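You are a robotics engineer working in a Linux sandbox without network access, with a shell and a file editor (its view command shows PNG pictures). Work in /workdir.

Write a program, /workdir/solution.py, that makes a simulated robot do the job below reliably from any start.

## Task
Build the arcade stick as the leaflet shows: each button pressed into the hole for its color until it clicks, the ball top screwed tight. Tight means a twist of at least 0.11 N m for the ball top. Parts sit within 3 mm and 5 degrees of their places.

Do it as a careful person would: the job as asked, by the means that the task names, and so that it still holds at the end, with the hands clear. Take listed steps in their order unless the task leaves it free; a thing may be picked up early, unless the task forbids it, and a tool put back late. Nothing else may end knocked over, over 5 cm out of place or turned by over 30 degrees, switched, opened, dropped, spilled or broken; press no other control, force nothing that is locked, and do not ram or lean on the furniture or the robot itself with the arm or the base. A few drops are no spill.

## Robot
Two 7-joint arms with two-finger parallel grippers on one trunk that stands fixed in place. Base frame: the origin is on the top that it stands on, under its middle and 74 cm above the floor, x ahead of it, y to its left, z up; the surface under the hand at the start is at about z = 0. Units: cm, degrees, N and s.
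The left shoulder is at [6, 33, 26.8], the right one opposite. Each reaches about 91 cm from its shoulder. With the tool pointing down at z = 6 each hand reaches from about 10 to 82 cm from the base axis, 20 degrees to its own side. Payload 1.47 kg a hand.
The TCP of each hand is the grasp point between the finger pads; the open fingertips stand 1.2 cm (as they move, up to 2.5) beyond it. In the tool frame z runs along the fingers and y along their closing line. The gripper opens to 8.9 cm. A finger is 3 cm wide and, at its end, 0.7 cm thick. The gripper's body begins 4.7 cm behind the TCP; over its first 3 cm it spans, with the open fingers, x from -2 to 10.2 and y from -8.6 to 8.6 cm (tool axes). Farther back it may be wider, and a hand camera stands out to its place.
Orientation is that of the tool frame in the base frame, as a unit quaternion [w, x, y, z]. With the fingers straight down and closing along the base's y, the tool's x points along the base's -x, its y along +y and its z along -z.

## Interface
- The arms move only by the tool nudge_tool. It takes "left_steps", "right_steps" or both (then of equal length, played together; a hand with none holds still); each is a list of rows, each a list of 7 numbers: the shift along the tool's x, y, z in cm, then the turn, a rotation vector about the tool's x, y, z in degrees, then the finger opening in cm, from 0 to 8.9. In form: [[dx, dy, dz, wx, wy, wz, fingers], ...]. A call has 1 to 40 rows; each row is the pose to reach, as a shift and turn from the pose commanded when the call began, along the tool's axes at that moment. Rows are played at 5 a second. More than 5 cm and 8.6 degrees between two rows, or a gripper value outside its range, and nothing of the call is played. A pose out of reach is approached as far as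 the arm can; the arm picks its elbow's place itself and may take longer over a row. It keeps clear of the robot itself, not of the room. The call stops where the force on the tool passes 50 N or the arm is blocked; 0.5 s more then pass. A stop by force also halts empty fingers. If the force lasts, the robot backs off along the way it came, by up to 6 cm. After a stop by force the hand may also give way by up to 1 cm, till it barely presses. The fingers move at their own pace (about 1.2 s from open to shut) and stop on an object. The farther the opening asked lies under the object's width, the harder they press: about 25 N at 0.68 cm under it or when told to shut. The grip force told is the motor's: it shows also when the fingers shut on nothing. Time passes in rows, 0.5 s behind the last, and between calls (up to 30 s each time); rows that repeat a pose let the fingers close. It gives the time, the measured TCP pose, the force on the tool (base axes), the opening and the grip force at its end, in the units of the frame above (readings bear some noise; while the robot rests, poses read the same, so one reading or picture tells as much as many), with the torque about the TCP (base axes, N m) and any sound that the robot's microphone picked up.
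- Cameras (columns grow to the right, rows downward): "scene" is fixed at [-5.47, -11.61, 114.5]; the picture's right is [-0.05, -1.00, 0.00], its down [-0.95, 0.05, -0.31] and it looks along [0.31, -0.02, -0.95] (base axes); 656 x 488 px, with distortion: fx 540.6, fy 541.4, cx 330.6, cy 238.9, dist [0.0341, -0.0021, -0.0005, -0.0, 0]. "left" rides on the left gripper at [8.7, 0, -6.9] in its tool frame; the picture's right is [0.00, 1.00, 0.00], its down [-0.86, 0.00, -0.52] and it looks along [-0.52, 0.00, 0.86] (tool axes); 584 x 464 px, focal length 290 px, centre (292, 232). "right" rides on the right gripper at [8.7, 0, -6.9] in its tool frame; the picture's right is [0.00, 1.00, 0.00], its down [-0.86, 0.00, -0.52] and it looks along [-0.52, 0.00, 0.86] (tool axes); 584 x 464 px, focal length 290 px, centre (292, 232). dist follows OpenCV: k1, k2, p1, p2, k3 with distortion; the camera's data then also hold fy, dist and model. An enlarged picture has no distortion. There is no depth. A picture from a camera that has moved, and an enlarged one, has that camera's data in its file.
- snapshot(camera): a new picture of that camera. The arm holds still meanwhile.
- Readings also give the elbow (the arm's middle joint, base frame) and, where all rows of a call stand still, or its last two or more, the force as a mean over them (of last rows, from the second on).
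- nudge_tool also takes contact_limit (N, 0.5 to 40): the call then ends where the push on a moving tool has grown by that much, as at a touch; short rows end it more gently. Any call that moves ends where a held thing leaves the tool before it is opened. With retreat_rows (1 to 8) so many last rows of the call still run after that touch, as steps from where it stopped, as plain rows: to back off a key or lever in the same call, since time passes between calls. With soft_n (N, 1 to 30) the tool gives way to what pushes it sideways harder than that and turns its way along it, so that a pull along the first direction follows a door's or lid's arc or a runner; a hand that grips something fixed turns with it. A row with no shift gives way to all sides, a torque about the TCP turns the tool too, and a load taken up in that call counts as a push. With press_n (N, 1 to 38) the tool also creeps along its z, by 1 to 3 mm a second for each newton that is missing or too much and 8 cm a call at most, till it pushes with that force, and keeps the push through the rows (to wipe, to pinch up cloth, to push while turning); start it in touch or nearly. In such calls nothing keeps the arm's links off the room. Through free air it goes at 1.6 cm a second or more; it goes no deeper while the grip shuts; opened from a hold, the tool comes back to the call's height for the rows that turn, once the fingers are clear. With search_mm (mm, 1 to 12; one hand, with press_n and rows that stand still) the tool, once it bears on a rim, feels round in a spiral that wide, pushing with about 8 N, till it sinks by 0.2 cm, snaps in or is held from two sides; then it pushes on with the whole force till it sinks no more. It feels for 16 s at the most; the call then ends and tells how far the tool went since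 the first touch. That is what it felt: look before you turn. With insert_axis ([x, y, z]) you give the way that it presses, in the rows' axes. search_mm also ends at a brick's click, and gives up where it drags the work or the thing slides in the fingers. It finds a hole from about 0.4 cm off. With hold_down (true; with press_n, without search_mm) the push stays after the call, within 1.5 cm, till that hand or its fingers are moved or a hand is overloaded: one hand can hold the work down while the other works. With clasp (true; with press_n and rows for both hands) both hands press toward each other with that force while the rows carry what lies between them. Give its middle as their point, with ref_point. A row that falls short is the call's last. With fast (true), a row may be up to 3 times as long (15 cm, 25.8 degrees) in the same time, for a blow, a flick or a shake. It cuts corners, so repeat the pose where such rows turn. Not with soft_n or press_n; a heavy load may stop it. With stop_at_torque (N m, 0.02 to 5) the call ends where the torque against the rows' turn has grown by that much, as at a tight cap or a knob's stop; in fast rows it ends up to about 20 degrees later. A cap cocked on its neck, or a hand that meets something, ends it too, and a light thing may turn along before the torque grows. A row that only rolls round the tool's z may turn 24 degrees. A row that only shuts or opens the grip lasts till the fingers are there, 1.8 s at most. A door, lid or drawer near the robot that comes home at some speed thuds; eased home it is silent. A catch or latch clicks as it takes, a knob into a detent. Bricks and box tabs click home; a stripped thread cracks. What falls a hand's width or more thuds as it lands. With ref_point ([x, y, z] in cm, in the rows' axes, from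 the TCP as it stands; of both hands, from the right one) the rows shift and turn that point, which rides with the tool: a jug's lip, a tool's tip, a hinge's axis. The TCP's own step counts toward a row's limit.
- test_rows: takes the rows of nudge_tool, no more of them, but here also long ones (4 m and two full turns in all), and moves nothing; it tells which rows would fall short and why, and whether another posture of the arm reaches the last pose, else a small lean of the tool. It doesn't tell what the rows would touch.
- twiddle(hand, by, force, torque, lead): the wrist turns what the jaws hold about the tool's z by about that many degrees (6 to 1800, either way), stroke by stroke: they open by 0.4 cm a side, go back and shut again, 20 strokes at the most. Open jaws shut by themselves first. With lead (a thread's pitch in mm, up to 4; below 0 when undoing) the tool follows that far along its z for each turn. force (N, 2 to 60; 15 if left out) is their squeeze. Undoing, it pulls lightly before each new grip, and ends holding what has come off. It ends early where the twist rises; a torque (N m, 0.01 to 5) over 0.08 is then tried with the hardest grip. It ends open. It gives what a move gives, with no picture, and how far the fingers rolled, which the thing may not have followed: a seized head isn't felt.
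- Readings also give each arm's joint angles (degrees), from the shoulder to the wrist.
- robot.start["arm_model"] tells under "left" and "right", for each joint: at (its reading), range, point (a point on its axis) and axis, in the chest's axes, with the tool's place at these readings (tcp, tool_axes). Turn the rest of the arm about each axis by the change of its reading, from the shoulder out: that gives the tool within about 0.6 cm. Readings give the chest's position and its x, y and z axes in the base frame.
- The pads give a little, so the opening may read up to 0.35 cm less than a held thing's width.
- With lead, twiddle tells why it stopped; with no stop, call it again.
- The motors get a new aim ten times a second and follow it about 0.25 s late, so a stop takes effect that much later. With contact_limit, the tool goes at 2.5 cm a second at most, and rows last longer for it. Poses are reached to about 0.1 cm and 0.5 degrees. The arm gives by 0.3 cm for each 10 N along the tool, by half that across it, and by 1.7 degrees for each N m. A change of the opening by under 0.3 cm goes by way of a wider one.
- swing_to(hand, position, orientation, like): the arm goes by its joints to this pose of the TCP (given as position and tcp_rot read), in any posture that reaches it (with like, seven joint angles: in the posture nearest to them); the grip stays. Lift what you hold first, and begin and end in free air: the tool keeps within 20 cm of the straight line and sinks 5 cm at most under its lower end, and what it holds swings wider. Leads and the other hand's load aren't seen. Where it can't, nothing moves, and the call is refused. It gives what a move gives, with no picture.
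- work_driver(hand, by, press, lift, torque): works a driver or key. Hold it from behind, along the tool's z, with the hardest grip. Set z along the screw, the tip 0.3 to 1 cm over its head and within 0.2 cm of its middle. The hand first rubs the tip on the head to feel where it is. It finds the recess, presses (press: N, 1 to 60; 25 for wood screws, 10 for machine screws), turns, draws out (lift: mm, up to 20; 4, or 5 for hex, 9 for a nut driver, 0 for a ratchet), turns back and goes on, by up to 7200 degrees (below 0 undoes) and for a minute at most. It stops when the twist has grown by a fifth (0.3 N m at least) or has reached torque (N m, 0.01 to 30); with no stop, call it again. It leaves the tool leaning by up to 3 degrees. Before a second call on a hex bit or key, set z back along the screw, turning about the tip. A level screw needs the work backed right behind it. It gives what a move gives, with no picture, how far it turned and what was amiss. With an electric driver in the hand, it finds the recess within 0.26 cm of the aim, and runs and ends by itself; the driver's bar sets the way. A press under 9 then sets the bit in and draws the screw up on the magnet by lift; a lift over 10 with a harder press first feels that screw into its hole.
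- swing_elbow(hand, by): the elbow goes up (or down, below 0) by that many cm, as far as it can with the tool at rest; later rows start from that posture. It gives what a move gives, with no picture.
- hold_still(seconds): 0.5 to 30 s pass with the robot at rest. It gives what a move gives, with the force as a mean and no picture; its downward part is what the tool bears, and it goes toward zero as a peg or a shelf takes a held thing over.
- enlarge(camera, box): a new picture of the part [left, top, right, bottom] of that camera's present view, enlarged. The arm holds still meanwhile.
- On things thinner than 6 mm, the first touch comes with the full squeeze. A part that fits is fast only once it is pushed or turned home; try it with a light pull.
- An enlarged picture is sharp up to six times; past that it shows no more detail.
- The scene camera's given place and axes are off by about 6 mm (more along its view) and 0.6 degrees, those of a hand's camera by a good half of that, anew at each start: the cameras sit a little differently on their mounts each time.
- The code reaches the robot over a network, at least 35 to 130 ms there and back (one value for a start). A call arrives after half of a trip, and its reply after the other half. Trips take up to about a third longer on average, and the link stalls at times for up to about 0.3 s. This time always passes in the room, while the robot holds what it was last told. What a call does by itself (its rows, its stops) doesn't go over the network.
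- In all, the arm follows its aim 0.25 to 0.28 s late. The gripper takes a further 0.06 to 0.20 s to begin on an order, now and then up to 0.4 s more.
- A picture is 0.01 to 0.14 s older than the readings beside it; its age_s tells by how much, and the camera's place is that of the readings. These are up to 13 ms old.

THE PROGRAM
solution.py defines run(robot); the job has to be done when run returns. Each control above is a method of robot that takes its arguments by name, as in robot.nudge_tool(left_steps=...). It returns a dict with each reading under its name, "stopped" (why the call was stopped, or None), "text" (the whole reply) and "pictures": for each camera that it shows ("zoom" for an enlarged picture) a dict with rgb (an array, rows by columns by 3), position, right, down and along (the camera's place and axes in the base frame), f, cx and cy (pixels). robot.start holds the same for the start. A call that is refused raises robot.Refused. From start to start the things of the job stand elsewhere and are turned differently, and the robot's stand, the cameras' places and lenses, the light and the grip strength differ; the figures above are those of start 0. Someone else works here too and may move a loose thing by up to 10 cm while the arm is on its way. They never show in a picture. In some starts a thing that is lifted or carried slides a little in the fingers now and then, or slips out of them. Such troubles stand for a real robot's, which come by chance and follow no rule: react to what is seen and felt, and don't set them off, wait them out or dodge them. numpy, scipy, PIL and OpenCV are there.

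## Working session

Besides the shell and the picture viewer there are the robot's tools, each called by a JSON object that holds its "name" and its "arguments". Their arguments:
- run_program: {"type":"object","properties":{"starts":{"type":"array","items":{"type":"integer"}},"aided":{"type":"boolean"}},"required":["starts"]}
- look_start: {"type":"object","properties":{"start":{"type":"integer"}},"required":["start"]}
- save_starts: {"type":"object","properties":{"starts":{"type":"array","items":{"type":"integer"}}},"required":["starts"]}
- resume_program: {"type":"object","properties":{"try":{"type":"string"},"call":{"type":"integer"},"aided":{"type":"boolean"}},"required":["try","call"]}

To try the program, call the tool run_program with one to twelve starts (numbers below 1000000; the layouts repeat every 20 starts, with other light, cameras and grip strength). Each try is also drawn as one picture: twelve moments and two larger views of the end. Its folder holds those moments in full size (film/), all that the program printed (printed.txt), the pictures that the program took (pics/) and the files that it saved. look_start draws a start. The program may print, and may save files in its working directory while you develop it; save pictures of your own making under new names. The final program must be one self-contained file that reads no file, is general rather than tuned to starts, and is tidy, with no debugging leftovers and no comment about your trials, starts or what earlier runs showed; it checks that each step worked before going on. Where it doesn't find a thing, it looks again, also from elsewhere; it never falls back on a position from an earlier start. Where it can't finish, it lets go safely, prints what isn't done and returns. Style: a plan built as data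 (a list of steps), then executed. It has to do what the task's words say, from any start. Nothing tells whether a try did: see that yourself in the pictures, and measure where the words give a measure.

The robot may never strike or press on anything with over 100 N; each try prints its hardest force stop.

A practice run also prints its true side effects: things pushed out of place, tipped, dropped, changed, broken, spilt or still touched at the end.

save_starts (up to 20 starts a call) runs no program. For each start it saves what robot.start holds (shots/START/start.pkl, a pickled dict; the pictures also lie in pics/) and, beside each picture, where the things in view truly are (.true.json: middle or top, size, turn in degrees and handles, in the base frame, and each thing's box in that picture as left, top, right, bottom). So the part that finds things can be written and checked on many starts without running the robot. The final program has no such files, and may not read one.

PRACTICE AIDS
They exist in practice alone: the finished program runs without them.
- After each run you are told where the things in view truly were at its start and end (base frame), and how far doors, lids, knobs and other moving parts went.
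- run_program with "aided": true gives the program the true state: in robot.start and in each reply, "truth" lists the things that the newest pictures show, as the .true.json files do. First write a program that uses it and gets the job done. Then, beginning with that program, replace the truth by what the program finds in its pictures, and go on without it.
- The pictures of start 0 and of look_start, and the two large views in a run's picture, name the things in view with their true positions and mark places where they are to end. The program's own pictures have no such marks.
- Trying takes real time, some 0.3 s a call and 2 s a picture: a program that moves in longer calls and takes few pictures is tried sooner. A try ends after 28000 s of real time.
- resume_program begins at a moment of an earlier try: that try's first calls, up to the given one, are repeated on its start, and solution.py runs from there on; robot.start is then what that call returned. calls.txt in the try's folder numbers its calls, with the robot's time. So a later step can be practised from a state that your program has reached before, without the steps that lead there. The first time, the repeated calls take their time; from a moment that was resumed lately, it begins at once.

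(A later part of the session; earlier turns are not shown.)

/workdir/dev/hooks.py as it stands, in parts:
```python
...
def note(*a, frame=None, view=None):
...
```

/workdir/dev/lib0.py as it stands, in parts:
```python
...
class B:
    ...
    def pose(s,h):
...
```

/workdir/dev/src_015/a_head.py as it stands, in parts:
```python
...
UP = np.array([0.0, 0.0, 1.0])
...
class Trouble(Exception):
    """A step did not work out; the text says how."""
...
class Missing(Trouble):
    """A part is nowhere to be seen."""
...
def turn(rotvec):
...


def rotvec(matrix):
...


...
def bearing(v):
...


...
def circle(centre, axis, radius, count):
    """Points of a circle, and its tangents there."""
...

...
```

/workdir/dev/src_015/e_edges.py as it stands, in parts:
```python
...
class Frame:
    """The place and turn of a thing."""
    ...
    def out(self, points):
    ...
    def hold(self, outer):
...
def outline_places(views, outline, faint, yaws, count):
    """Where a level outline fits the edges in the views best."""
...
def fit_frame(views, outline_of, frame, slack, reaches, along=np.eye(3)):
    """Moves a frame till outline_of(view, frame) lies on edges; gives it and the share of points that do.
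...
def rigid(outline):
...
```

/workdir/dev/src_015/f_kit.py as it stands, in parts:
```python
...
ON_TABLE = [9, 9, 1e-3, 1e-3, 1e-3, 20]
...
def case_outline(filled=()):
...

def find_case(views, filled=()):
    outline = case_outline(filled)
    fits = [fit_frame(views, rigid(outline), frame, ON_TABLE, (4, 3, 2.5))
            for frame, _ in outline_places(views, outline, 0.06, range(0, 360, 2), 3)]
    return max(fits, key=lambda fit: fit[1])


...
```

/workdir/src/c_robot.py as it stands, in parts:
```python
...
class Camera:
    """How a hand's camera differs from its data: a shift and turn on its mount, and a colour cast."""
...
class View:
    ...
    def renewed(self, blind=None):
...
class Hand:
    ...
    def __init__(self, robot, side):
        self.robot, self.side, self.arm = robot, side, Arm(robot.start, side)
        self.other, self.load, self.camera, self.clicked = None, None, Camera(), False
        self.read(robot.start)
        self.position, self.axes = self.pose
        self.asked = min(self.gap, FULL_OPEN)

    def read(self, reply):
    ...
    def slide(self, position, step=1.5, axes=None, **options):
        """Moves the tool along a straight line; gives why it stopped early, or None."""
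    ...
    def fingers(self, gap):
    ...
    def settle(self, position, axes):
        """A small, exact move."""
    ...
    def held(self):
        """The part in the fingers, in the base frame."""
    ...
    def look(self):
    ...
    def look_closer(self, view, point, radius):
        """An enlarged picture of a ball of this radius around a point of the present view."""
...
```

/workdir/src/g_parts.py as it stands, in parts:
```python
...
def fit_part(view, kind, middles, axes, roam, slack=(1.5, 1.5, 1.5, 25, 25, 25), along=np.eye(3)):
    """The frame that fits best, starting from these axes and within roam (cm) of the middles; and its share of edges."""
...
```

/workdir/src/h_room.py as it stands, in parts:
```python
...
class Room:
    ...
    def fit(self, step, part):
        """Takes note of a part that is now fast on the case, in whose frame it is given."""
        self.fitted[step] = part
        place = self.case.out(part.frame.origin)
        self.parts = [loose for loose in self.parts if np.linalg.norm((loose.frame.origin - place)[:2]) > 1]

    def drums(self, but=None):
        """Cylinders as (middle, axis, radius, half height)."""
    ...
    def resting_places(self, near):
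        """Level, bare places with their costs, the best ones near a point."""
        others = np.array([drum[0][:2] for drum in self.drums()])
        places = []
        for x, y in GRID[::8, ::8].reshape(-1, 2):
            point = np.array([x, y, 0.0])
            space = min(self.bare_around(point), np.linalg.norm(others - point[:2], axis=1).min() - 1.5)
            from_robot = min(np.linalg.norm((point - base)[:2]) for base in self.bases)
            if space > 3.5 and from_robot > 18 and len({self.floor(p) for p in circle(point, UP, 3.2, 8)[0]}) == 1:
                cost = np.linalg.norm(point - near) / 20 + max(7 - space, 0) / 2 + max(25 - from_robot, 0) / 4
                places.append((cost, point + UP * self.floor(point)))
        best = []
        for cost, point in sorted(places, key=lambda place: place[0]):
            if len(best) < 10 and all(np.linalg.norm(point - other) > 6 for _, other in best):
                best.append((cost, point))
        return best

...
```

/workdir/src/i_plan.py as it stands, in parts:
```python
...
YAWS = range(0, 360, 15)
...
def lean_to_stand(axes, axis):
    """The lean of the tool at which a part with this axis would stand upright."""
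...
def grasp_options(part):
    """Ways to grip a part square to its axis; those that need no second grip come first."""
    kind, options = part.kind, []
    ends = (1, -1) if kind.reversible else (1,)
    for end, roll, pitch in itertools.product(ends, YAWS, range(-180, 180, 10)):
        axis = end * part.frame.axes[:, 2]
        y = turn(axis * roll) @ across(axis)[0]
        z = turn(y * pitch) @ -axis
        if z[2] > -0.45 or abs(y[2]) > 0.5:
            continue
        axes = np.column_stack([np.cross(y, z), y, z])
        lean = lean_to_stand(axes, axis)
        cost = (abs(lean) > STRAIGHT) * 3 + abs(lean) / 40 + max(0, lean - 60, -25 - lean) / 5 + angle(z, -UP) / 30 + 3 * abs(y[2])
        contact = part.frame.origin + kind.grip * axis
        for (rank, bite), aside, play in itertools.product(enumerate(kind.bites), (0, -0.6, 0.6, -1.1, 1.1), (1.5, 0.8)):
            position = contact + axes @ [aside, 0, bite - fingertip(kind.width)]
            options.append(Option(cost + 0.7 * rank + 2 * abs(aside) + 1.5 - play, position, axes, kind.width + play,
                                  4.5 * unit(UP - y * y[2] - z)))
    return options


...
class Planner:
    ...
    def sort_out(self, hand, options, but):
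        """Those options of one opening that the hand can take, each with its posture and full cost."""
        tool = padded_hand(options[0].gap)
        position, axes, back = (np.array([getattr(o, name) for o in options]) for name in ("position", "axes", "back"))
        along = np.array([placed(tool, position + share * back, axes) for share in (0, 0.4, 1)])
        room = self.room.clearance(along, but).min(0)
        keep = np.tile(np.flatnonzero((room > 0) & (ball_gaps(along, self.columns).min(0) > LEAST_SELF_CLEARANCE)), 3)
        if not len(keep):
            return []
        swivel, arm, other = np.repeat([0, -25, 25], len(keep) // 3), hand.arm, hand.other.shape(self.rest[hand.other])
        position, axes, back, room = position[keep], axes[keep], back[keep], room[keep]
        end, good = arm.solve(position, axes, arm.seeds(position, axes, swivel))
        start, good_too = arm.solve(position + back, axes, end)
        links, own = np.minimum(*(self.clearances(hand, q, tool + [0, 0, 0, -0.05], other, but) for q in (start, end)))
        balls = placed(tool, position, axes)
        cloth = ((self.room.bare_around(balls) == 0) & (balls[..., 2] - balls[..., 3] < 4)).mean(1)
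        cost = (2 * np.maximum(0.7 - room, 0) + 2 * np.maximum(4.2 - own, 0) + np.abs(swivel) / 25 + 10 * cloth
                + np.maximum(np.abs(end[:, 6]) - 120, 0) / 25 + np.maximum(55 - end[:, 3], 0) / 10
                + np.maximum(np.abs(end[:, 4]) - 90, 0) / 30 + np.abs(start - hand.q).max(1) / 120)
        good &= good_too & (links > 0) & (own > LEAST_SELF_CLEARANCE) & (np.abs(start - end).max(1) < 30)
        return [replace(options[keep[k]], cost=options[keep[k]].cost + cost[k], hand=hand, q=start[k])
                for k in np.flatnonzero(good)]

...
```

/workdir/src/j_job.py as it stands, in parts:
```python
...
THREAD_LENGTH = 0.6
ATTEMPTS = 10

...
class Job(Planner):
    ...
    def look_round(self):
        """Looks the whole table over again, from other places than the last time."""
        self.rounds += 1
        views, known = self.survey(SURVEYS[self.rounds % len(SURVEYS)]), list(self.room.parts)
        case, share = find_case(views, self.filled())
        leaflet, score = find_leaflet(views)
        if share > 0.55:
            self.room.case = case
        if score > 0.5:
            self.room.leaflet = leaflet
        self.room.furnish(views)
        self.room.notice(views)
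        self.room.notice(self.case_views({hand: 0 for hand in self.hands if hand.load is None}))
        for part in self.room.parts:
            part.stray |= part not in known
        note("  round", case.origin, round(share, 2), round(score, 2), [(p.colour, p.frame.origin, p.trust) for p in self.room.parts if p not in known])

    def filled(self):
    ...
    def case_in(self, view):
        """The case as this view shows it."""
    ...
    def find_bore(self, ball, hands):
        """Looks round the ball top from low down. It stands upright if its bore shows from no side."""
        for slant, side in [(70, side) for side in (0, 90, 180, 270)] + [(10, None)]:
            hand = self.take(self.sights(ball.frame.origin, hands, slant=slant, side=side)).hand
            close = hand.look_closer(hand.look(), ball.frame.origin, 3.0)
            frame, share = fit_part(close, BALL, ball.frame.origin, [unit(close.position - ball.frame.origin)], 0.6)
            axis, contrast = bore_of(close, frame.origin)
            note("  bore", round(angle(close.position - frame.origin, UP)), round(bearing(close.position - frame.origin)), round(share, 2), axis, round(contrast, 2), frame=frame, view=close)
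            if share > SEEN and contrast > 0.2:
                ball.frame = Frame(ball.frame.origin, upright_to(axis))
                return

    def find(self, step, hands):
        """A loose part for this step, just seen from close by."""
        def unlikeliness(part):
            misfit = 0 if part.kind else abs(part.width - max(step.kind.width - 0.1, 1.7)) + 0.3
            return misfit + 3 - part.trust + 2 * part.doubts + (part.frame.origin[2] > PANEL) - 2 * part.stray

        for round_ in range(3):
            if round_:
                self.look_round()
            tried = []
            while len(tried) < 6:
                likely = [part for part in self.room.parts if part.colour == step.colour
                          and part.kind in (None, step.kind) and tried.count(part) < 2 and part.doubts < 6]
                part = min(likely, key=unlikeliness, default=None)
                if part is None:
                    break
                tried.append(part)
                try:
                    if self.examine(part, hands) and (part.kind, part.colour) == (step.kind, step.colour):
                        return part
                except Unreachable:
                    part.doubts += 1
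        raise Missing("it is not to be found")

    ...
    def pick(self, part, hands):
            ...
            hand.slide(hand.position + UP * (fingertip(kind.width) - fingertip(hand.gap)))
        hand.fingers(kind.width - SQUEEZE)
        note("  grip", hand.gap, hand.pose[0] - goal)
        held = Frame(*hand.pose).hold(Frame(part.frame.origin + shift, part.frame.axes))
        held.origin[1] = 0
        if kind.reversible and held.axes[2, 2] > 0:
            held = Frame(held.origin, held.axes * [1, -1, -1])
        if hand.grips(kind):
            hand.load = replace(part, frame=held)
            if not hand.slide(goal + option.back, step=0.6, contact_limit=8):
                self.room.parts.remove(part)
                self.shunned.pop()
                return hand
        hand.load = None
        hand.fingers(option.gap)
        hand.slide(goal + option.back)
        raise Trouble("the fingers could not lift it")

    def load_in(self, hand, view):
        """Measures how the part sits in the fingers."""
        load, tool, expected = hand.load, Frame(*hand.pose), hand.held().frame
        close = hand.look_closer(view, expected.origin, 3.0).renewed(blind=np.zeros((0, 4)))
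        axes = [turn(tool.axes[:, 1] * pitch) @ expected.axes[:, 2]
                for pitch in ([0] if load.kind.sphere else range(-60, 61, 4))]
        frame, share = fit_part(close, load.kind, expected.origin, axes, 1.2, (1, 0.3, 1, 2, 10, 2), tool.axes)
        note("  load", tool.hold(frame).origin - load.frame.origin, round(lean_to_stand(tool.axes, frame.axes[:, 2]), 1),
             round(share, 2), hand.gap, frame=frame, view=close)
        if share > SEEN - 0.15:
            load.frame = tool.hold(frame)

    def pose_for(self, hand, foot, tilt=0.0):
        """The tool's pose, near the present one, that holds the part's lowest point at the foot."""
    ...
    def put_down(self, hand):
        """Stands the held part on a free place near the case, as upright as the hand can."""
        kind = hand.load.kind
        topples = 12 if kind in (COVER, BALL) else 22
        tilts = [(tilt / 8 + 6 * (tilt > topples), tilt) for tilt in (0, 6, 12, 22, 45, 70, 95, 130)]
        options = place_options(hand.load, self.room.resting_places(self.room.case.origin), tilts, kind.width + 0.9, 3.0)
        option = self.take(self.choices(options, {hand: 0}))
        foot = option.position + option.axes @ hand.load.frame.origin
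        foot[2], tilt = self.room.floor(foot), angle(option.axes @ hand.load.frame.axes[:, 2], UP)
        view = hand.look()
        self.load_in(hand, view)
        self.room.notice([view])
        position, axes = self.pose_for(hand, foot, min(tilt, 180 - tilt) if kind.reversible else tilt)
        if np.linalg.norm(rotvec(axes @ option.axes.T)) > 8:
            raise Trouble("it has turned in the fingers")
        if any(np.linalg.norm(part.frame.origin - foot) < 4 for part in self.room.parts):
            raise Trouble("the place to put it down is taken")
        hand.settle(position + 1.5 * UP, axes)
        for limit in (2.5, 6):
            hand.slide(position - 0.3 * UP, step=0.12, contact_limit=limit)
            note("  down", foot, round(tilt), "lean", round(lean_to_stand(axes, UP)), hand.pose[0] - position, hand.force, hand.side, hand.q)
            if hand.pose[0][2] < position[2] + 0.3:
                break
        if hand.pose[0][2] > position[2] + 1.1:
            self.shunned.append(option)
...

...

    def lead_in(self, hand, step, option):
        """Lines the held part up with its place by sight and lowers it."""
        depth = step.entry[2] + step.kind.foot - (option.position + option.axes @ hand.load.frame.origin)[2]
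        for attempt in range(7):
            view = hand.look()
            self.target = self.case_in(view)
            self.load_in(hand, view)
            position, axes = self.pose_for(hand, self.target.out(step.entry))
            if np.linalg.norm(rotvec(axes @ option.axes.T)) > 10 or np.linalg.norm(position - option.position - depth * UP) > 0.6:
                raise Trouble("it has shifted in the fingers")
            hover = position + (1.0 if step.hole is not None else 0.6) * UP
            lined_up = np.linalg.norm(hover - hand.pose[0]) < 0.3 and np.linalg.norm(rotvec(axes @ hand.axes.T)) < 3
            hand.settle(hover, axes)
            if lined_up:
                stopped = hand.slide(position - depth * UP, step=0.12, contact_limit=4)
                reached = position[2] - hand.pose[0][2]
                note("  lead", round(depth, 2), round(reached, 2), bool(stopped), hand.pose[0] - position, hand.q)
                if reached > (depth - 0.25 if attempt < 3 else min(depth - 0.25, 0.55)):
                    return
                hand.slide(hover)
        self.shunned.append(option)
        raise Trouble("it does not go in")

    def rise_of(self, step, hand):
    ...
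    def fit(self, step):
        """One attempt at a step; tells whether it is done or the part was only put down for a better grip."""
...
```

```bash
cd /workdir && cat dev/t11.py dev/t12.py; grep -n -E 'cover|!|down|pick|load|lead' runs/016_start72/log.txt | sed -n '/shaft cover on/,$p' | cut -c1-200 | head -60
```

```text
exec(open('dev/com.py').read())
ims=[]
for run in sorted(glob.glob(sys.argv[1])):
    V,C=run_views(run,8)
    for c in C.values(): balance(c,[v.renewed() for v in V if v.camera is c])
    V=[v.renewed() for v in V]
    o=case_outline()
    P=outline_places(V,o,0.06,range(0,360,2),6)
    print(run,[(f.origin[:2].round(1).tolist(),round(bearing(f.axes[:,0])),round(float(s),2)) for f,s in P[:4]])
    if len(ims)<2:
        L=from_above(V,PANEL,lambda v:v.logs,lambda f:edge_field(f,0.06))
        ims.append(np.repeat((np.linalg.norm(L,axis=-1)*255).clip(0,255).astype(np.uint8)[...,None],3,2))
        ims.append((from_above(V,PANEL,lambda v:v.picture['rgb'].astype(np.float32))).clip(0,255).astype(np.uint8))
mosaic(ims,2,scale=1.2)
exec(open('dev/com.py').read())
rng=np.random.default_rng(0); out={}
def tool_of(v):
    p=v.picture; return np.column_stack([p['right'],p['down'],p['along']]) @ np.array([[0,1,0],[-0.8564,0,-0.5162],[-0.5162,0,0.8564]])
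for f in sorted(glob.glob('runs/01[56]_*/v*.pkl'))[int(sys.argv[1])::4]:
    raw=pickle.load(open(f,'rb'))
    if raw['tag']!='load': continue
    d=load(f[:-9],int(f[-7:-4])); t=d['t']
    if t['tilt']>0: continue
    k=tkind(t['name']); v=d['view']; T=truth_frame(t); A=tool_of(v)
    for name,(dx,dz,rot) in dict(none=(0,0,0),z3=(0,.3,0),z7=(0,.7,0),x3=(.3,0,0),xm3=(-.3,0,0),r6=(0,0,6),r15=(0,0.2,-15)).items():
        ax=turn(A[:,1]*rot)@UP
        o=T.origin+k.grip*(UP-ax)+rng.normal(0,0.06,3)+dz*UP+dx*A[:,0]
        tight=fit_part(v,k,o+np.arange(-1.0,0.55,0.1)[:,None]*UP,[ax],0.1,(0.1,0.1,0.1,1,1.5,1),A)
        axes=[turn(A[:,1]*p)@ax for p in ([0] if k.sphere else range(-60,61,4))]
        free=fit_part(v,k,o,axes,1.2,(1,0.3,1,2,10,2),A)
        foot=lambda F:(F.origin-k.foot*(UP if k.sphere else F.axes[:,2]*np.sign(F.axes[2,2]))-T.origin+k.foot*UP)@A
        out.setdefault(name,[]).append((tight[1],free[1],*foot(tight[0])[::2],*foot(free[0])[::2],(not k.sphere)*angle(tight[0].axes[:,2],UP),(not k.sphere)*angle(free[0].axes[:,2],UP)))
pickle.dump(out,open(f'dev/t12_{sys.argv[1]}.pkl','wb'))
171:703/510 shaft cover on the shaft 
172:707/514   examine red [20.16 20.98  1.4 ] shaft cover red 0.88 tilt 90 ERR [ 0.07 -0.06 -0.  ] shaft cover T90 #60
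173:713/520   again [ 0.4  -0.47 -0.42] 0.11 tilt 90 ERR [ 4.17 -4.13 -0.42] shaft cover T90 #61
174:713/520   ! it has moved 
177:732/532   examine red [16.95 24.98  1.4 ] shaft cover red 0.97 tilt 91 ERR [-0.07 -0.01 -0.12] shaft cover T90 #62
178:738/538   again [ 0.08 -0.02  0.05] 0.94 tilt 91 ERR [ 0.02 -0.03 -0.07] shaft cover T90 #63
179:742/540   pick left 10.8 lean -29 [0.   0.01 0.01] [ 20.2 -17.9   0.8 173.7  15.1  51.8  12.5] 
181:752/548   load [-0.24 -0.05  0.06] 60.5 0.93 1.41 tilt 45 ERR [ 0.02  0.08 -0.05] shaft cover T135 #64
182:758/550   down [ 32.4 -21.6   0.9] 45 lean 15 [ 0.02 -0.03 -0.16] [-0.7 -1.5  1.4] left [ 62.4  30.5   1.9 113.9  -6.3  20.1   9.7] 
183:766/557   examine red [ 33.09 -22.19   2.25] shaft cover red 0.68 tilt 59 ERR [ 0.16  0.29 -0.64] shaft cover T90 #65
184:766/557   ! no pose for it is in reach 
185:782/562   examine red [ 32.83 -22.22   1.85] shaft cover red 0.96 tilt 88 ERR [ 0.19 -0.01 -0.03] shaft cover T90 #66
186:790/568   again [-0.04  0.05 -0.03] 0.87 tilt 91 ERR [ 0.16  0.04 -0.06] shaft cover T90 #67
187:795/570   pick right 11.3 lean -32 [0.02 0.03 0.  ] [  8.3   2.1  -4.8 152.6  38.7  48.6  30.2] 
189:804/578   load [0.2  0.01 0.46] 42.2 0.83 1.41 tilt 27 ERR [ 0.34  0.04 -0.39] shaft cover T137 #68
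190:810/580   down [ 32.4 -21.6   0.9] 45 lean 15 [-0.03  0.04 -0.28] [ 0.4 -0.1 -0.8] right [ 16.6 -19.6   6.9 178.5 -25.    8.1  47.6] 
191:819/587   examine red [ 33.11 -22.08   2.23] shaft cover red 0.78 tilt 91 ERR [ 0.19 -0.03 -0.03] shaft cover T90 #69
192:824/593   again [-0.    0.01 -0.01] 0.88 tilt 91 ERR [ 0.19 -0.02 -0.04] shaft cover T90 #70
193:828/595   pick right 10.4 lean -29 [-0.07  0.04 -0.04] [ 15.9  10.   -0.4 139.9  11.1  58.3  11.4] 
195:837/602   load [-0.04  0.02  0.21] 60.4 0.86 1.39 tilt 45 ERR [ 0.08 -0.03 -0.11] shaft cover T134 #71
196:842/604   down [ 32.4 -21.6   0.9] 45 lean 15 [-0.01 -0.01 -0.13] [-0.2  0.3  0.2] right [ 13.6 -18.4   9.1 178.3 -27.    6.2  49.1] 
197:850/611   examine red [ 33.25 -21.83   2.26] shaft cover red 0.84 tilt 90 ERR [ 0.12 -0.08 -0.04] shaft cover T90 #72
198:856/617   again [-0.04  0.01 -0.02] 0.9 tilt 89 ERR [ 0.08 -0.07 -0.05] shaft cover T90 #73
199:861/619   pick right 10.5 lean -30 [0.01 0.01 0.05] [ 15.9  11.9   1.1 137.3   8.9  60.5   9.3] 
201:869/626   load [ 0.2  -0.01  0.54] 41.6 0.87 1.41 tilt 27 ERR [ 0.44  0.04 -0.36] shaft cover T135 #74
202:875/628   down [ 32.4 -21.6   0.9] 45 lean 15 [ 0.03  0.06 -0.24] [ 0.1 -0.4  0.4] right [ 16.7 -20.1   6.9 178.5 -25.2   8.4  47.9] 
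203:883/635   examine red [ 33.3  -21.89   2.25] shaft cover red 0.82 tilt 90 ERR [ 0.17 -0.1  -0.04] shaft cover T90 #75
204:889/641   again [-0.    0.02 -0.02] 0.91 tilt 91 ERR [ 0.17 -0.09 -0.06] shaft cover T90 #76
205:893/643   pick right 10.5 lean -30 [-0.01 -0.03  0.02] [ 16.   11.7   0.4 137.6   9.6  60.   10.1] 
207:901/650   load [0.2  0.   0.42] 41.9 0.85 1.4 tilt 27 ERR [ 0.42 -0.01 -0.27] shaft cover T135 #77
208:907/652   down [ 32.4 -21.6   0.9] 45 lean 15 [ 0.02  0.04 -0.24] [-0.4 -0.1  0.6] right [ 16.2 -19.5   7.4 178.3 -25.4   8.4  48. ] 
209:915/659   examine red [ 33.06 -21.94   2.24] shaft cover red 0.85 tilt 88 ERR [ 0.14 -0.09  0.02] shaft cover T90 #78
210:921/665   again [-0.05  0.01 -0.07] 0.89 tilt 89 ERR [ 0.09 -0.07 -0.06] shaft cover T90 #79
211:926/667   pick right 10.1 lean -28 [ 0.06 -0.02  0.05] [ 16.1   9.6  -0.3 140.2  10.8  56.9  12. ] 
214:939/678   load [0.   0.07 0.95] 37.5 0.93 1.41 tilt 10 ERR [ 0.74  0.18 -0.53] shaft cover T165 #80
215:945/680   down [ 46.8 -19.2   0. ] 12 lean 48 [ 0.03  0.01 -0.28] [ 0.2  0.6 -0.5] right [ 22.9  31.1   0.4 165.7   6.9 -64.6   2.5] 
216:955/688   examine red [ 46.83 -19.19   1.12] shaft cover red 0.98 tilt 1 ERR [ 0.11 -0.04  0.11] shaft cover T180 #81
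217:961/694   again [ 0.04  0.03 -0.03] 0.93 tilt 1 ERR [ 0.14 -0.01  0.08] shaft cover T180 #82
218:965/696   pick right 0.8 lean 0 [ 0.04 -0.03 -0.05] [ 18.9  12.3  -0.1 138.6   0.3  29.1 -71.5] 
221:976/704   load [ 0.08 -0.13  0.03] 0.7 0.85 1.37 tilt 1 ERR [ 0.14 -0.03  0.05] shaft cover T180 #83
223:978/707   load [-0.04  0.04  0.06] 0.8 0.82 1.37 tilt 0 ERR [ 0.15 -0.02 -0.06] shaft cover T179 #84
224:986/709   lead 3.0 2.94 False [ 0.   -0.02 -2.94] [ 57.7  12.9   2.2 123.9  -1.4  43.8 120.9] 
226:994/716   seat [0.01 0.01 0.05] 0.85 tilt 1 ERR [ 0.11 -0.04  0.03] shaft cover T180 #85
235:1046/751   pick left 7.6 lean -30 [0.04 0.09 0.04] [  6.4 -17.1   0.3 173.4  -5.   53.6  -4.2] 
237:1057/759   load [-0.    0.08 -0.1 ] -30.0 1.0 3.49 tilt 0 ERR [-0.07  0.11  0.02] ball top T0 #93
238:1062/761   down [ 32.4 -21.6   0.9] 0 lean -30 [ 0.04 -0.01  0.06] [-0.3  0.1  1.1] left [ 68.5  33.3   0.8 109.3 -55.   30.2 -78.8] 
246:1118/800   pick right 0.8 lean 0 [-0.09  0.07  0.01] [ 22.4 -10.4   1.1 165.8   0.2  24.7   8.2] 
249:1128/808   load [ 0.02 -0.07 -0.01] -0.0 0.86 3.47 tilt 0 ERR [ 0.15 -0.07 -0.1 ] ball top T0 #101
251:1129/811   load [ 0.03 -0.01 -0.04] -0.0 0.83 3.47 tilt 0 ERR [ 0.09 -0.03 -0.05] ball top T0 #102
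252:1133/813   lead 0.4 0.33 True [-0.01 -0.01 -0.33] [ 58.7  10.3   1.  123.1  -0.2  46.8 119.6] 
```

```bash
cd /workdir && grep -n -E 'does not go|shifted|lead' runs/016_start78/log.txt | cut -c1-150 | head -50; grep -h lead runs/01[56]*/log.txt | awk '{print $3,$4,$5}' | python -c "
import sys,collections
c=collections.Counter()
for l in sys.stdin:
    d,r,s=l.split(); c[(round(float(d),1),round(float(r)*5)/5,s)]+=1
for k in sorted(c): print(k,c[k])"
```

```text
15:125/74   lead 0.9 0.86 False [-0.08 -0.06 -0.86] [ 26.6 -10.9  -1.6 156.4 -18.9  32.2 -94.2] 
38:231/148   lead 0.9 0.93 False [ 0.07  0.01 -0.93] [ 27.6  -5.8  -1.2 150.    0.2  35.8 -93.5] 
57:319/214   lead 0.9 0.89 False [-0.06 -0.   -0.89] [ 37.5  -2.7  -5.7 146.7   0.1  36.  121.6] 
69:363/248   lead 0.9 0.24 True [ 0.1  -0.02 -0.24] [ 33.4   0.4   3.2 141.8   0.1  37.7 126.4] 
72:369/253   lead 0.9 1.03 False [ 0.05  0.02 -1.03] [ 33.2   1.4   3.4 142.3   0.   36.1 126.5] 
84:407/285   lead 0.9 0.86 False [-0.07  0.05 -0.86] [ 25.3 -20.7   0.3 164.4   0.5  36.4  55.1] 
96:448/317   lead 0.9 0.79 False [-0.01 -0.04 -0.79] [ 27.1 -17.2  -0.2 162.5  17.1  31.4 102.4] 
108:494/351   lead 0.9 0.81 False [ 0.02  0.   -0.81] [ 57.4  22.4   2.  112.5  -0.9  45.  -14.9] 
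120:536/383   lead 0.9 0.84 False [ 0.05 -0.07 -0.84] [ 57.2  16.4   0.3 121.8   0.   41.5 -47.5] 
134:578/418   lead 0.9 0.92 False [-0.02 -0.05 -0.92] [ 65.4  29.8   2.8 101.2  -1.5  48.8  84. ] 
148:618/453   lead 0.9 0.3 True [ 0.05  0.08 -0.3 ] [ 63.2  24.2   1.9 108.7  -0.6  46.9  95.3] 
157:625/466   ! it does not go in 
170:640/488   lead 0.7 0.64 False [ 0.06 -0.02 -0.64] [ 66.2  22.2   0.3 113.8  -6.8  40.1  56.4] 
182:681/520   lead 0.7 0.74 False [-0.    0.04 -0.74] [ 61.7  19.4   1.7 117.   -0.9  43.9  19. ] 
200:769/577   lead 0.7 0.74 False [ 0.   -0.06 -0.74] [ 60.2  13.5   1.7 125.7  -0.7  41.3  17.5] 
212:816/612   lead 2.8 1.32 True [-0.04  0.02 -1.32] [ 11.7 -34.7  -1.5 170.7  -0.8  43.7 -63.9] 
215:826/617   lead 2.8 2.71 False [-0.03 -0.01 -2.71] [ 11.9 -31.3  -1.9 171.2  -0.9  40.4 -64. ] 
227:864/651   lead 3.0 1.08 True [ 0.08  0.01 -1.08] [ 10.4 -37.4  -2.6 169.3   1.1  48.  -82.2] 
230:865/654   ! it has shifted in the fingers 
245:876/678   ! it does not go in 
248:879/683   ! it has shifted in the fingers 
251:881/688   ! it has shifted in the fingers 
258:886/699   ! it has shifted in the fingers 
263:890/707   ! it has shifted in the fingers 
268:894/715   ! it has shifted in the fingers 
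273:906/725   lead 3.0 2.96 False [ 0.   -0.07 -2.96] [ 11.5 -32.6  -0.6 169.5  -1.3  44.2 -47.9] 
290:966/779   lead 0.4 0.09 True [ 0.05  0.07 -0.09] [ 11.3 -37.9  -1.4 169.   -0.8  48.7 -64.1] 
293:971/784   lead 0.4 0.32 True [ 0.01  0.03 -0.32] [ 11.4 -37.7  -1.4 169.2  -0.9  48.2 -64. ] 
(0.4, 0.0, 'True') 1
(0.4, 0.2, 'True') 2
(0.4, 0.4, 'True') 13
(0.7, 0.4, 'True') 1
(0.7, 0.6, 'False') 16
(0.7, 0.8, 'False') 13
(0.9, 0.2, 'True') 3
(0.9, 0.4, 'True') 3
(0.9, 0.8, 'False') 93
(0.9, 0.8, 'True') 3
(0.9, 1.0, 'False') 53
(0.9, 1.0, 'True') 1
(2.8, 1.2, 'True') 5
(2.8, 1.4, 'True') 6
(2.8, 2.8, 'False') 14
(3.0, 1.0, 'True') 1
(3.0, 1.2, 'True') 2
(3.0, 1.4, 'True') 2
(3.0, 2.2, 'True') 1
(3.0, 2.6, 'True') 1
(3.0, 2.8, 'False') 1
(3.0, 3.0, 'False') 13
```

```bash
cd /workdir && python - <<'EOF'
def sub(f,*pairs):
    s=open(f).read()
    for a,b in pairs:
        assert s.count(a)==1,(f,a,s.count(a))
        s=s.replace(a,b)
    open(f,'w').write(s)
sub('src/f_kit.py',("""def find_case(views, filled=()):
    outline = case_outline(filled)
    fits = [fit_frame(views, rigid(outline), frame, ON_TABLE, (4, 3, 2.5))
            for frame, _ in outline_places(views, outline, 0.06, range(0, 360, 2), 3)]
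    return max(fits, key=lambda fit: fit[1])
""","""def find_case(views, yaws=range(0, 360, 2), filled=()):
    \"\"\"The case's frame, and the share of its outline that lies on edges.\"\"\"
    outline = case_outline(filled)
    fits = [(*fit_frame(views, rigid(outline), frame, ON_TABLE, (4, 3, 2.5)), score)
            for frame, score in outline_places(views, outline, 0.06, yaws, 3)]
    return max(fits, key=lambda fit: fit[1] + 3 * fit[2])[:2]
"""))
sub('src/i_plan.py',
("for end, roll, pitch in itertools.product(ends, YAWS, range(-180, 180, 10)):","for end, roll, pitch in itertools.product(ends, YAWS, (*range(-180, 180, 10), -15, 15)):"),
("""        cost = (2 * np.maximum(0.7 - room, 0) + 2 * np.maximum(4.2 - own, 0) + np.abs(swivel) / 25 + 10 * cloth
""","""        cost = (2 * np.maximum(0.7 - room, 0) + np.interp(own, (2.2, 2.8, 4.2), (7, 2.5, 0)) + np.abs(swivel) / 25 + 10 * cloth
"""))
sub('src/h_room.py',
("""        self.parts = [loose for loose in self.parts if np.linalg.norm((loose.frame.origin - place)[:2]) > 1]
""","""        self.parts = [loose for loose in self.parts
                      if np.linalg.norm((loose.frame.origin - place)[:2]) > (1 if loose.kind else 3)]
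"""),
("if len(best) < 10 and","if len(best) < 16 and"))
sub('src/c_robot.py',
("""        self.other, self.load, self.camera, self.clicked = None, None, Camera(), False
""","""        self.other, self.camera, self.clicked = None, Camera(), False
        self.load, self.gripped = None, None    # the part in the fingers, and its frame in the tool's when they shut
"""))
sub('src/j_job.py',
("case, share = find_case(views, self.filled())","case, share = find_case(views, bearing(self.room.case.axes[:, 0]) + np.arange(-44, 45, 2), self.filled())"),
("contrast > 0.2:","contrast > 0.27:"),
('raise Missing("it is not to be found")','raise Missing("none is to be found within reach")'),
("            hand.load = replace(part, frame=held)\n","            hand.load, hand.gripped = replace(part, frame=held), held\n"),
("""        \"\"\"Measures how the part sits in the fingers.\"\"\"
        load, tool, expected = hand.load, Frame(*hand.pose), hand.held().frame
        close = hand.look_closer(view, expected.origin, 3.0).renewed(blind=np.zeros((0, 4)))
        axes = [turn(tool.axes[:, 1] * pitch) @ expected.axes[:, 2]
                for pitch in ([0] if load.kind.sphere else range(-60, 61, 4))]
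        frame, share = fit_part(close, load.kind, expected.origin, axes, 1.2, (1, 0.3, 1, 2, 10, 2), tool.axes)
        note("  load", tool.hold(frame).origin - load.frame.origin, round(lean_to_stand(tool.axes, frame.axes[:, 2]), 1),
             round(share, 2), hand.gap, frame=frame, view=close)
""","""        \"\"\"Measures how the part sits in the fingers: as gripped but for a slide up or down, unless it clearly shows otherwise.\"\"\"
        load, tool = hand.load, Frame(*hand.pose)
        middle, axis = tool.out(hand.gripped.origin), tool.axes @ hand.gripped.axes[:, 2]
        close = hand.look_closer(view, middle, 3.0).renewed(blind=np.zeros((0, 4)))
        middles = middle + np.arange(-1.0, 0.55, 0.1)[:, None] * UP
        axes = [turn(tool.axes[:, 1] * pitch) @ axis for pitch in ([0] if load.kind.sphere else range(-60, 61, 4))]
        slid = fit_part(close, load.kind, middles, [axis], 0.1, (0.1, 0.1, 0.1, 1, 1.5, 1), tool.axes)
        turned = fit_part(close, load.kind, middles[::5], axes, 1.2, (1, 0.3, 1, 2, 10, 2), tool.axes)
        frame, share = turned if turned[1] > slid[1] + 0.06 else slid
        note("  load", tool.hold(frame).origin - hand.gripped.origin, round(lean_to_stand(tool.axes, frame.axes[:, 2]), 1),
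             round(slid[1], 2), round(turned[1], 2), hand.gap, frame=frame, view=close)
"""),
("tilts = [(tilt / 8 + 6 * (tilt > topples), tilt)","tilts = [(tilt / 8 + 20 * (tilt > topples), tilt)"),
("""    def lead_in(self, hand, step, option):
        \"\"\"Lines the held part up with its place by sight and lowers it.\"\"\"
        depth = step.entry[2] + step.kind.foot - (option.position + option.axes @ hand.load.frame.origin)[2]
        for attempt in range(7):
            view = hand.look()
            self.target = self.case_in(view)
            self.load_in(hand, view)
            position, axes = self.pose_for(hand, self.target.out(step.entry))
            if np.linalg.norm(rotvec(axes @ option.axes.T)) > 10 or np.linalg.norm(position - option.position - depth * UP) > 0.6:
                raise Trouble("it has shifted in the fingers")
            hover = position + (1.0 if step.hole is not None else 0.6) * UP
            lined_up = np.linalg.norm(hover - hand.pose[0]) < 0.3 and np.linalg.norm(rotvec(axes @ hand.axes.T)) < 3
            hand.settle(hover, axes)
            if lined_up:
                stopped = hand.slide(position - depth * UP, step=0.12, contact_limit=4)
                reached = position[2] - hand.pose[0][2]
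                note("  lead", round(depth, 2), round(reached, 2), bool(stopped), hand.pose[0] - position, hand.q)
                if reached > (depth - 0.25 if attempt < 3 else min(depth - 0.25, 0.55)):
                    return
                hand.slide(hover)
        self.shunned.append(option)
        raise Trouble("it does not go in")
""","""    def line_up(self, hand, step, planned, offset):
        \"\"\"Brings the held part by sight to just over its place; gives the tool's position when its foot enters.\"\"\"
        for _ in range(4):
            view = hand.look()
            self.target = self.case_in(view)
            self.load_in(hand, view)
            position, axes = self.pose_for(hand, self.target.out(step.entry + offset))
            if np.linalg.norm(rotvec(axes @ planned.axes.T)) > 10 or np.linalg.norm(position - planned.origin) > 0.7:
                raise Trouble("it has shifted in the fingers")
            hover = position + (1.0 if step.hole is not None else 0.6) * UP
            lined_up = np.linalg.norm(hover - hand.pose[0]) < 0.3 and np.linalg.norm(rotvec(axes @ hand.axes.T)) < 3
            hand.settle(hover, axes)
            if lined_up:
                break
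        return position

    def lead_in(self, hand, step, option):
        \"\"\"Lowers the held part into its hole or over the shaft; if it catches, again a little to each side.\"\"\"
        depth = step.entry[2] + step.kind.foot - (option.position + option.axes @ hand.load.frame.origin)[2]
        for attempt, offset in enumerate([0 * UP, 0 * UP, *circle(0, UP, 0.12, 4)[0]]):
            position = self.line_up(hand, step, Frame(option.position + depth * UP, option.axes), offset)
            hover = hand.position
            stopped = hand.slide(position - depth * UP, step=0.12, contact_limit=4)
            reached = position[2] - hand.pose[0][2]
            note("  lead", round(depth, 2), round(reached, 2), bool(stopped), hand.pose[0] - position, hand.q)
            if reached > (depth - 0.25 if attempt < 3 else min(depth - 0.25, 0.55)):
                return
            hand.slide(hover)
        self.shunned.append(option)
        raise Trouble("it does not go in")
"""),
("ATTEMPTS = 10","ATTEMPTS = 12"))
EOF
sh dev/build.sh; python dev/t4.py 7 8 1 5
```

```text
7 big button [ 16.4 -30.2   1.4] 0 left c6.6 lean -15 stand -15 x-0.0 own2.8 [75. 42.  0. 82. 18. 58. 80.] 4 3.7 0.3
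8 big button [  9.3 -17.6   1.4] 0 left c2.0 lean 0 stand 0 x0.0 own4.4 [ 86.  18.   0. 119.   0.  42.  41.] 4 1.0 0.3
8 big button [ 16.1 -30.1   1.4] 0 left c6.0 lean -15 stand -15 x-0.6 own3.0 [75. 42.  0. 83. 18. 57. 80.] 4 3.9 0.4
8 small button [18.1 32.3  1.4] 0 right c3.0 lean -15 stand -15 x0.0 own4.0 [74. 52.  0. 63. 15. 69. 68.] 4 0.5 0.3
8 small button [ 9.2 21.8  1.4] 0 right c4.2 lean -15 stand -15 x0.0 own3.4 [ 83.  20.   0. 120.  22.  33. 110.] 4 1.4 0.4
1 shaft cover [38.3 12.7  0.7] 90 left c11.0 lean -30 stand 60 x1.1 own18.2 [ 25.  20.   0. 117.  12.  71.  17.] 3 0.9 0.1
1 ball top [12.4  1.5  1.6] 0 right c9.3 lean -30 stand -30 x-0.0 own3.9 [ 74.  18.   0. 121.   8.  70.  10.] 3 4.7 0.2
1 big button [  8.8 -24.6   1.4] 0 right c10.0 lean -30 stand -30 x-0.0 own2.8 [ 74. -33.   0. 173.  -1.  70.  -1.] 3 8.0 0.2
1 big button [  8.4 -44.7   1.4] 0 right c6.5 lean -30 stand -30 x-0.0 own5.5 [-77. -24.   0. 167.  -1.  67.  -1.] 1 8.0 0.0
1 big button [ 27.8 -56.1   1.6] 83 right c6.6 lean -23 stand 60 x-0.0 own14.4 [-57.   4.   0. 140.  16.  57.  25.] 2 0.7 0.0
5 big button [ 26.5 -41.1   1.6] 83 right c8.7 lean -33 stand 50 x0.0 own5.9 [ 36. -37. -25. 177. -57.  61. -40.] 2 0.6 0.0
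5 big button [ 10.8 -24.6   1.4] 0 left c8.3 lean -15 stand -15 x-1.1 own2.7 [ 82.  22.   0. 118.  19.  29. 126.] 4 6.0 0.4
5 small button [13.9 27.6  1.4] 0 right c9.2 lean -15 stand -15 x-1.1 own2.5 [77. 33.  0. 99. 20. 46. 93.] 4 7.4 0.4
```

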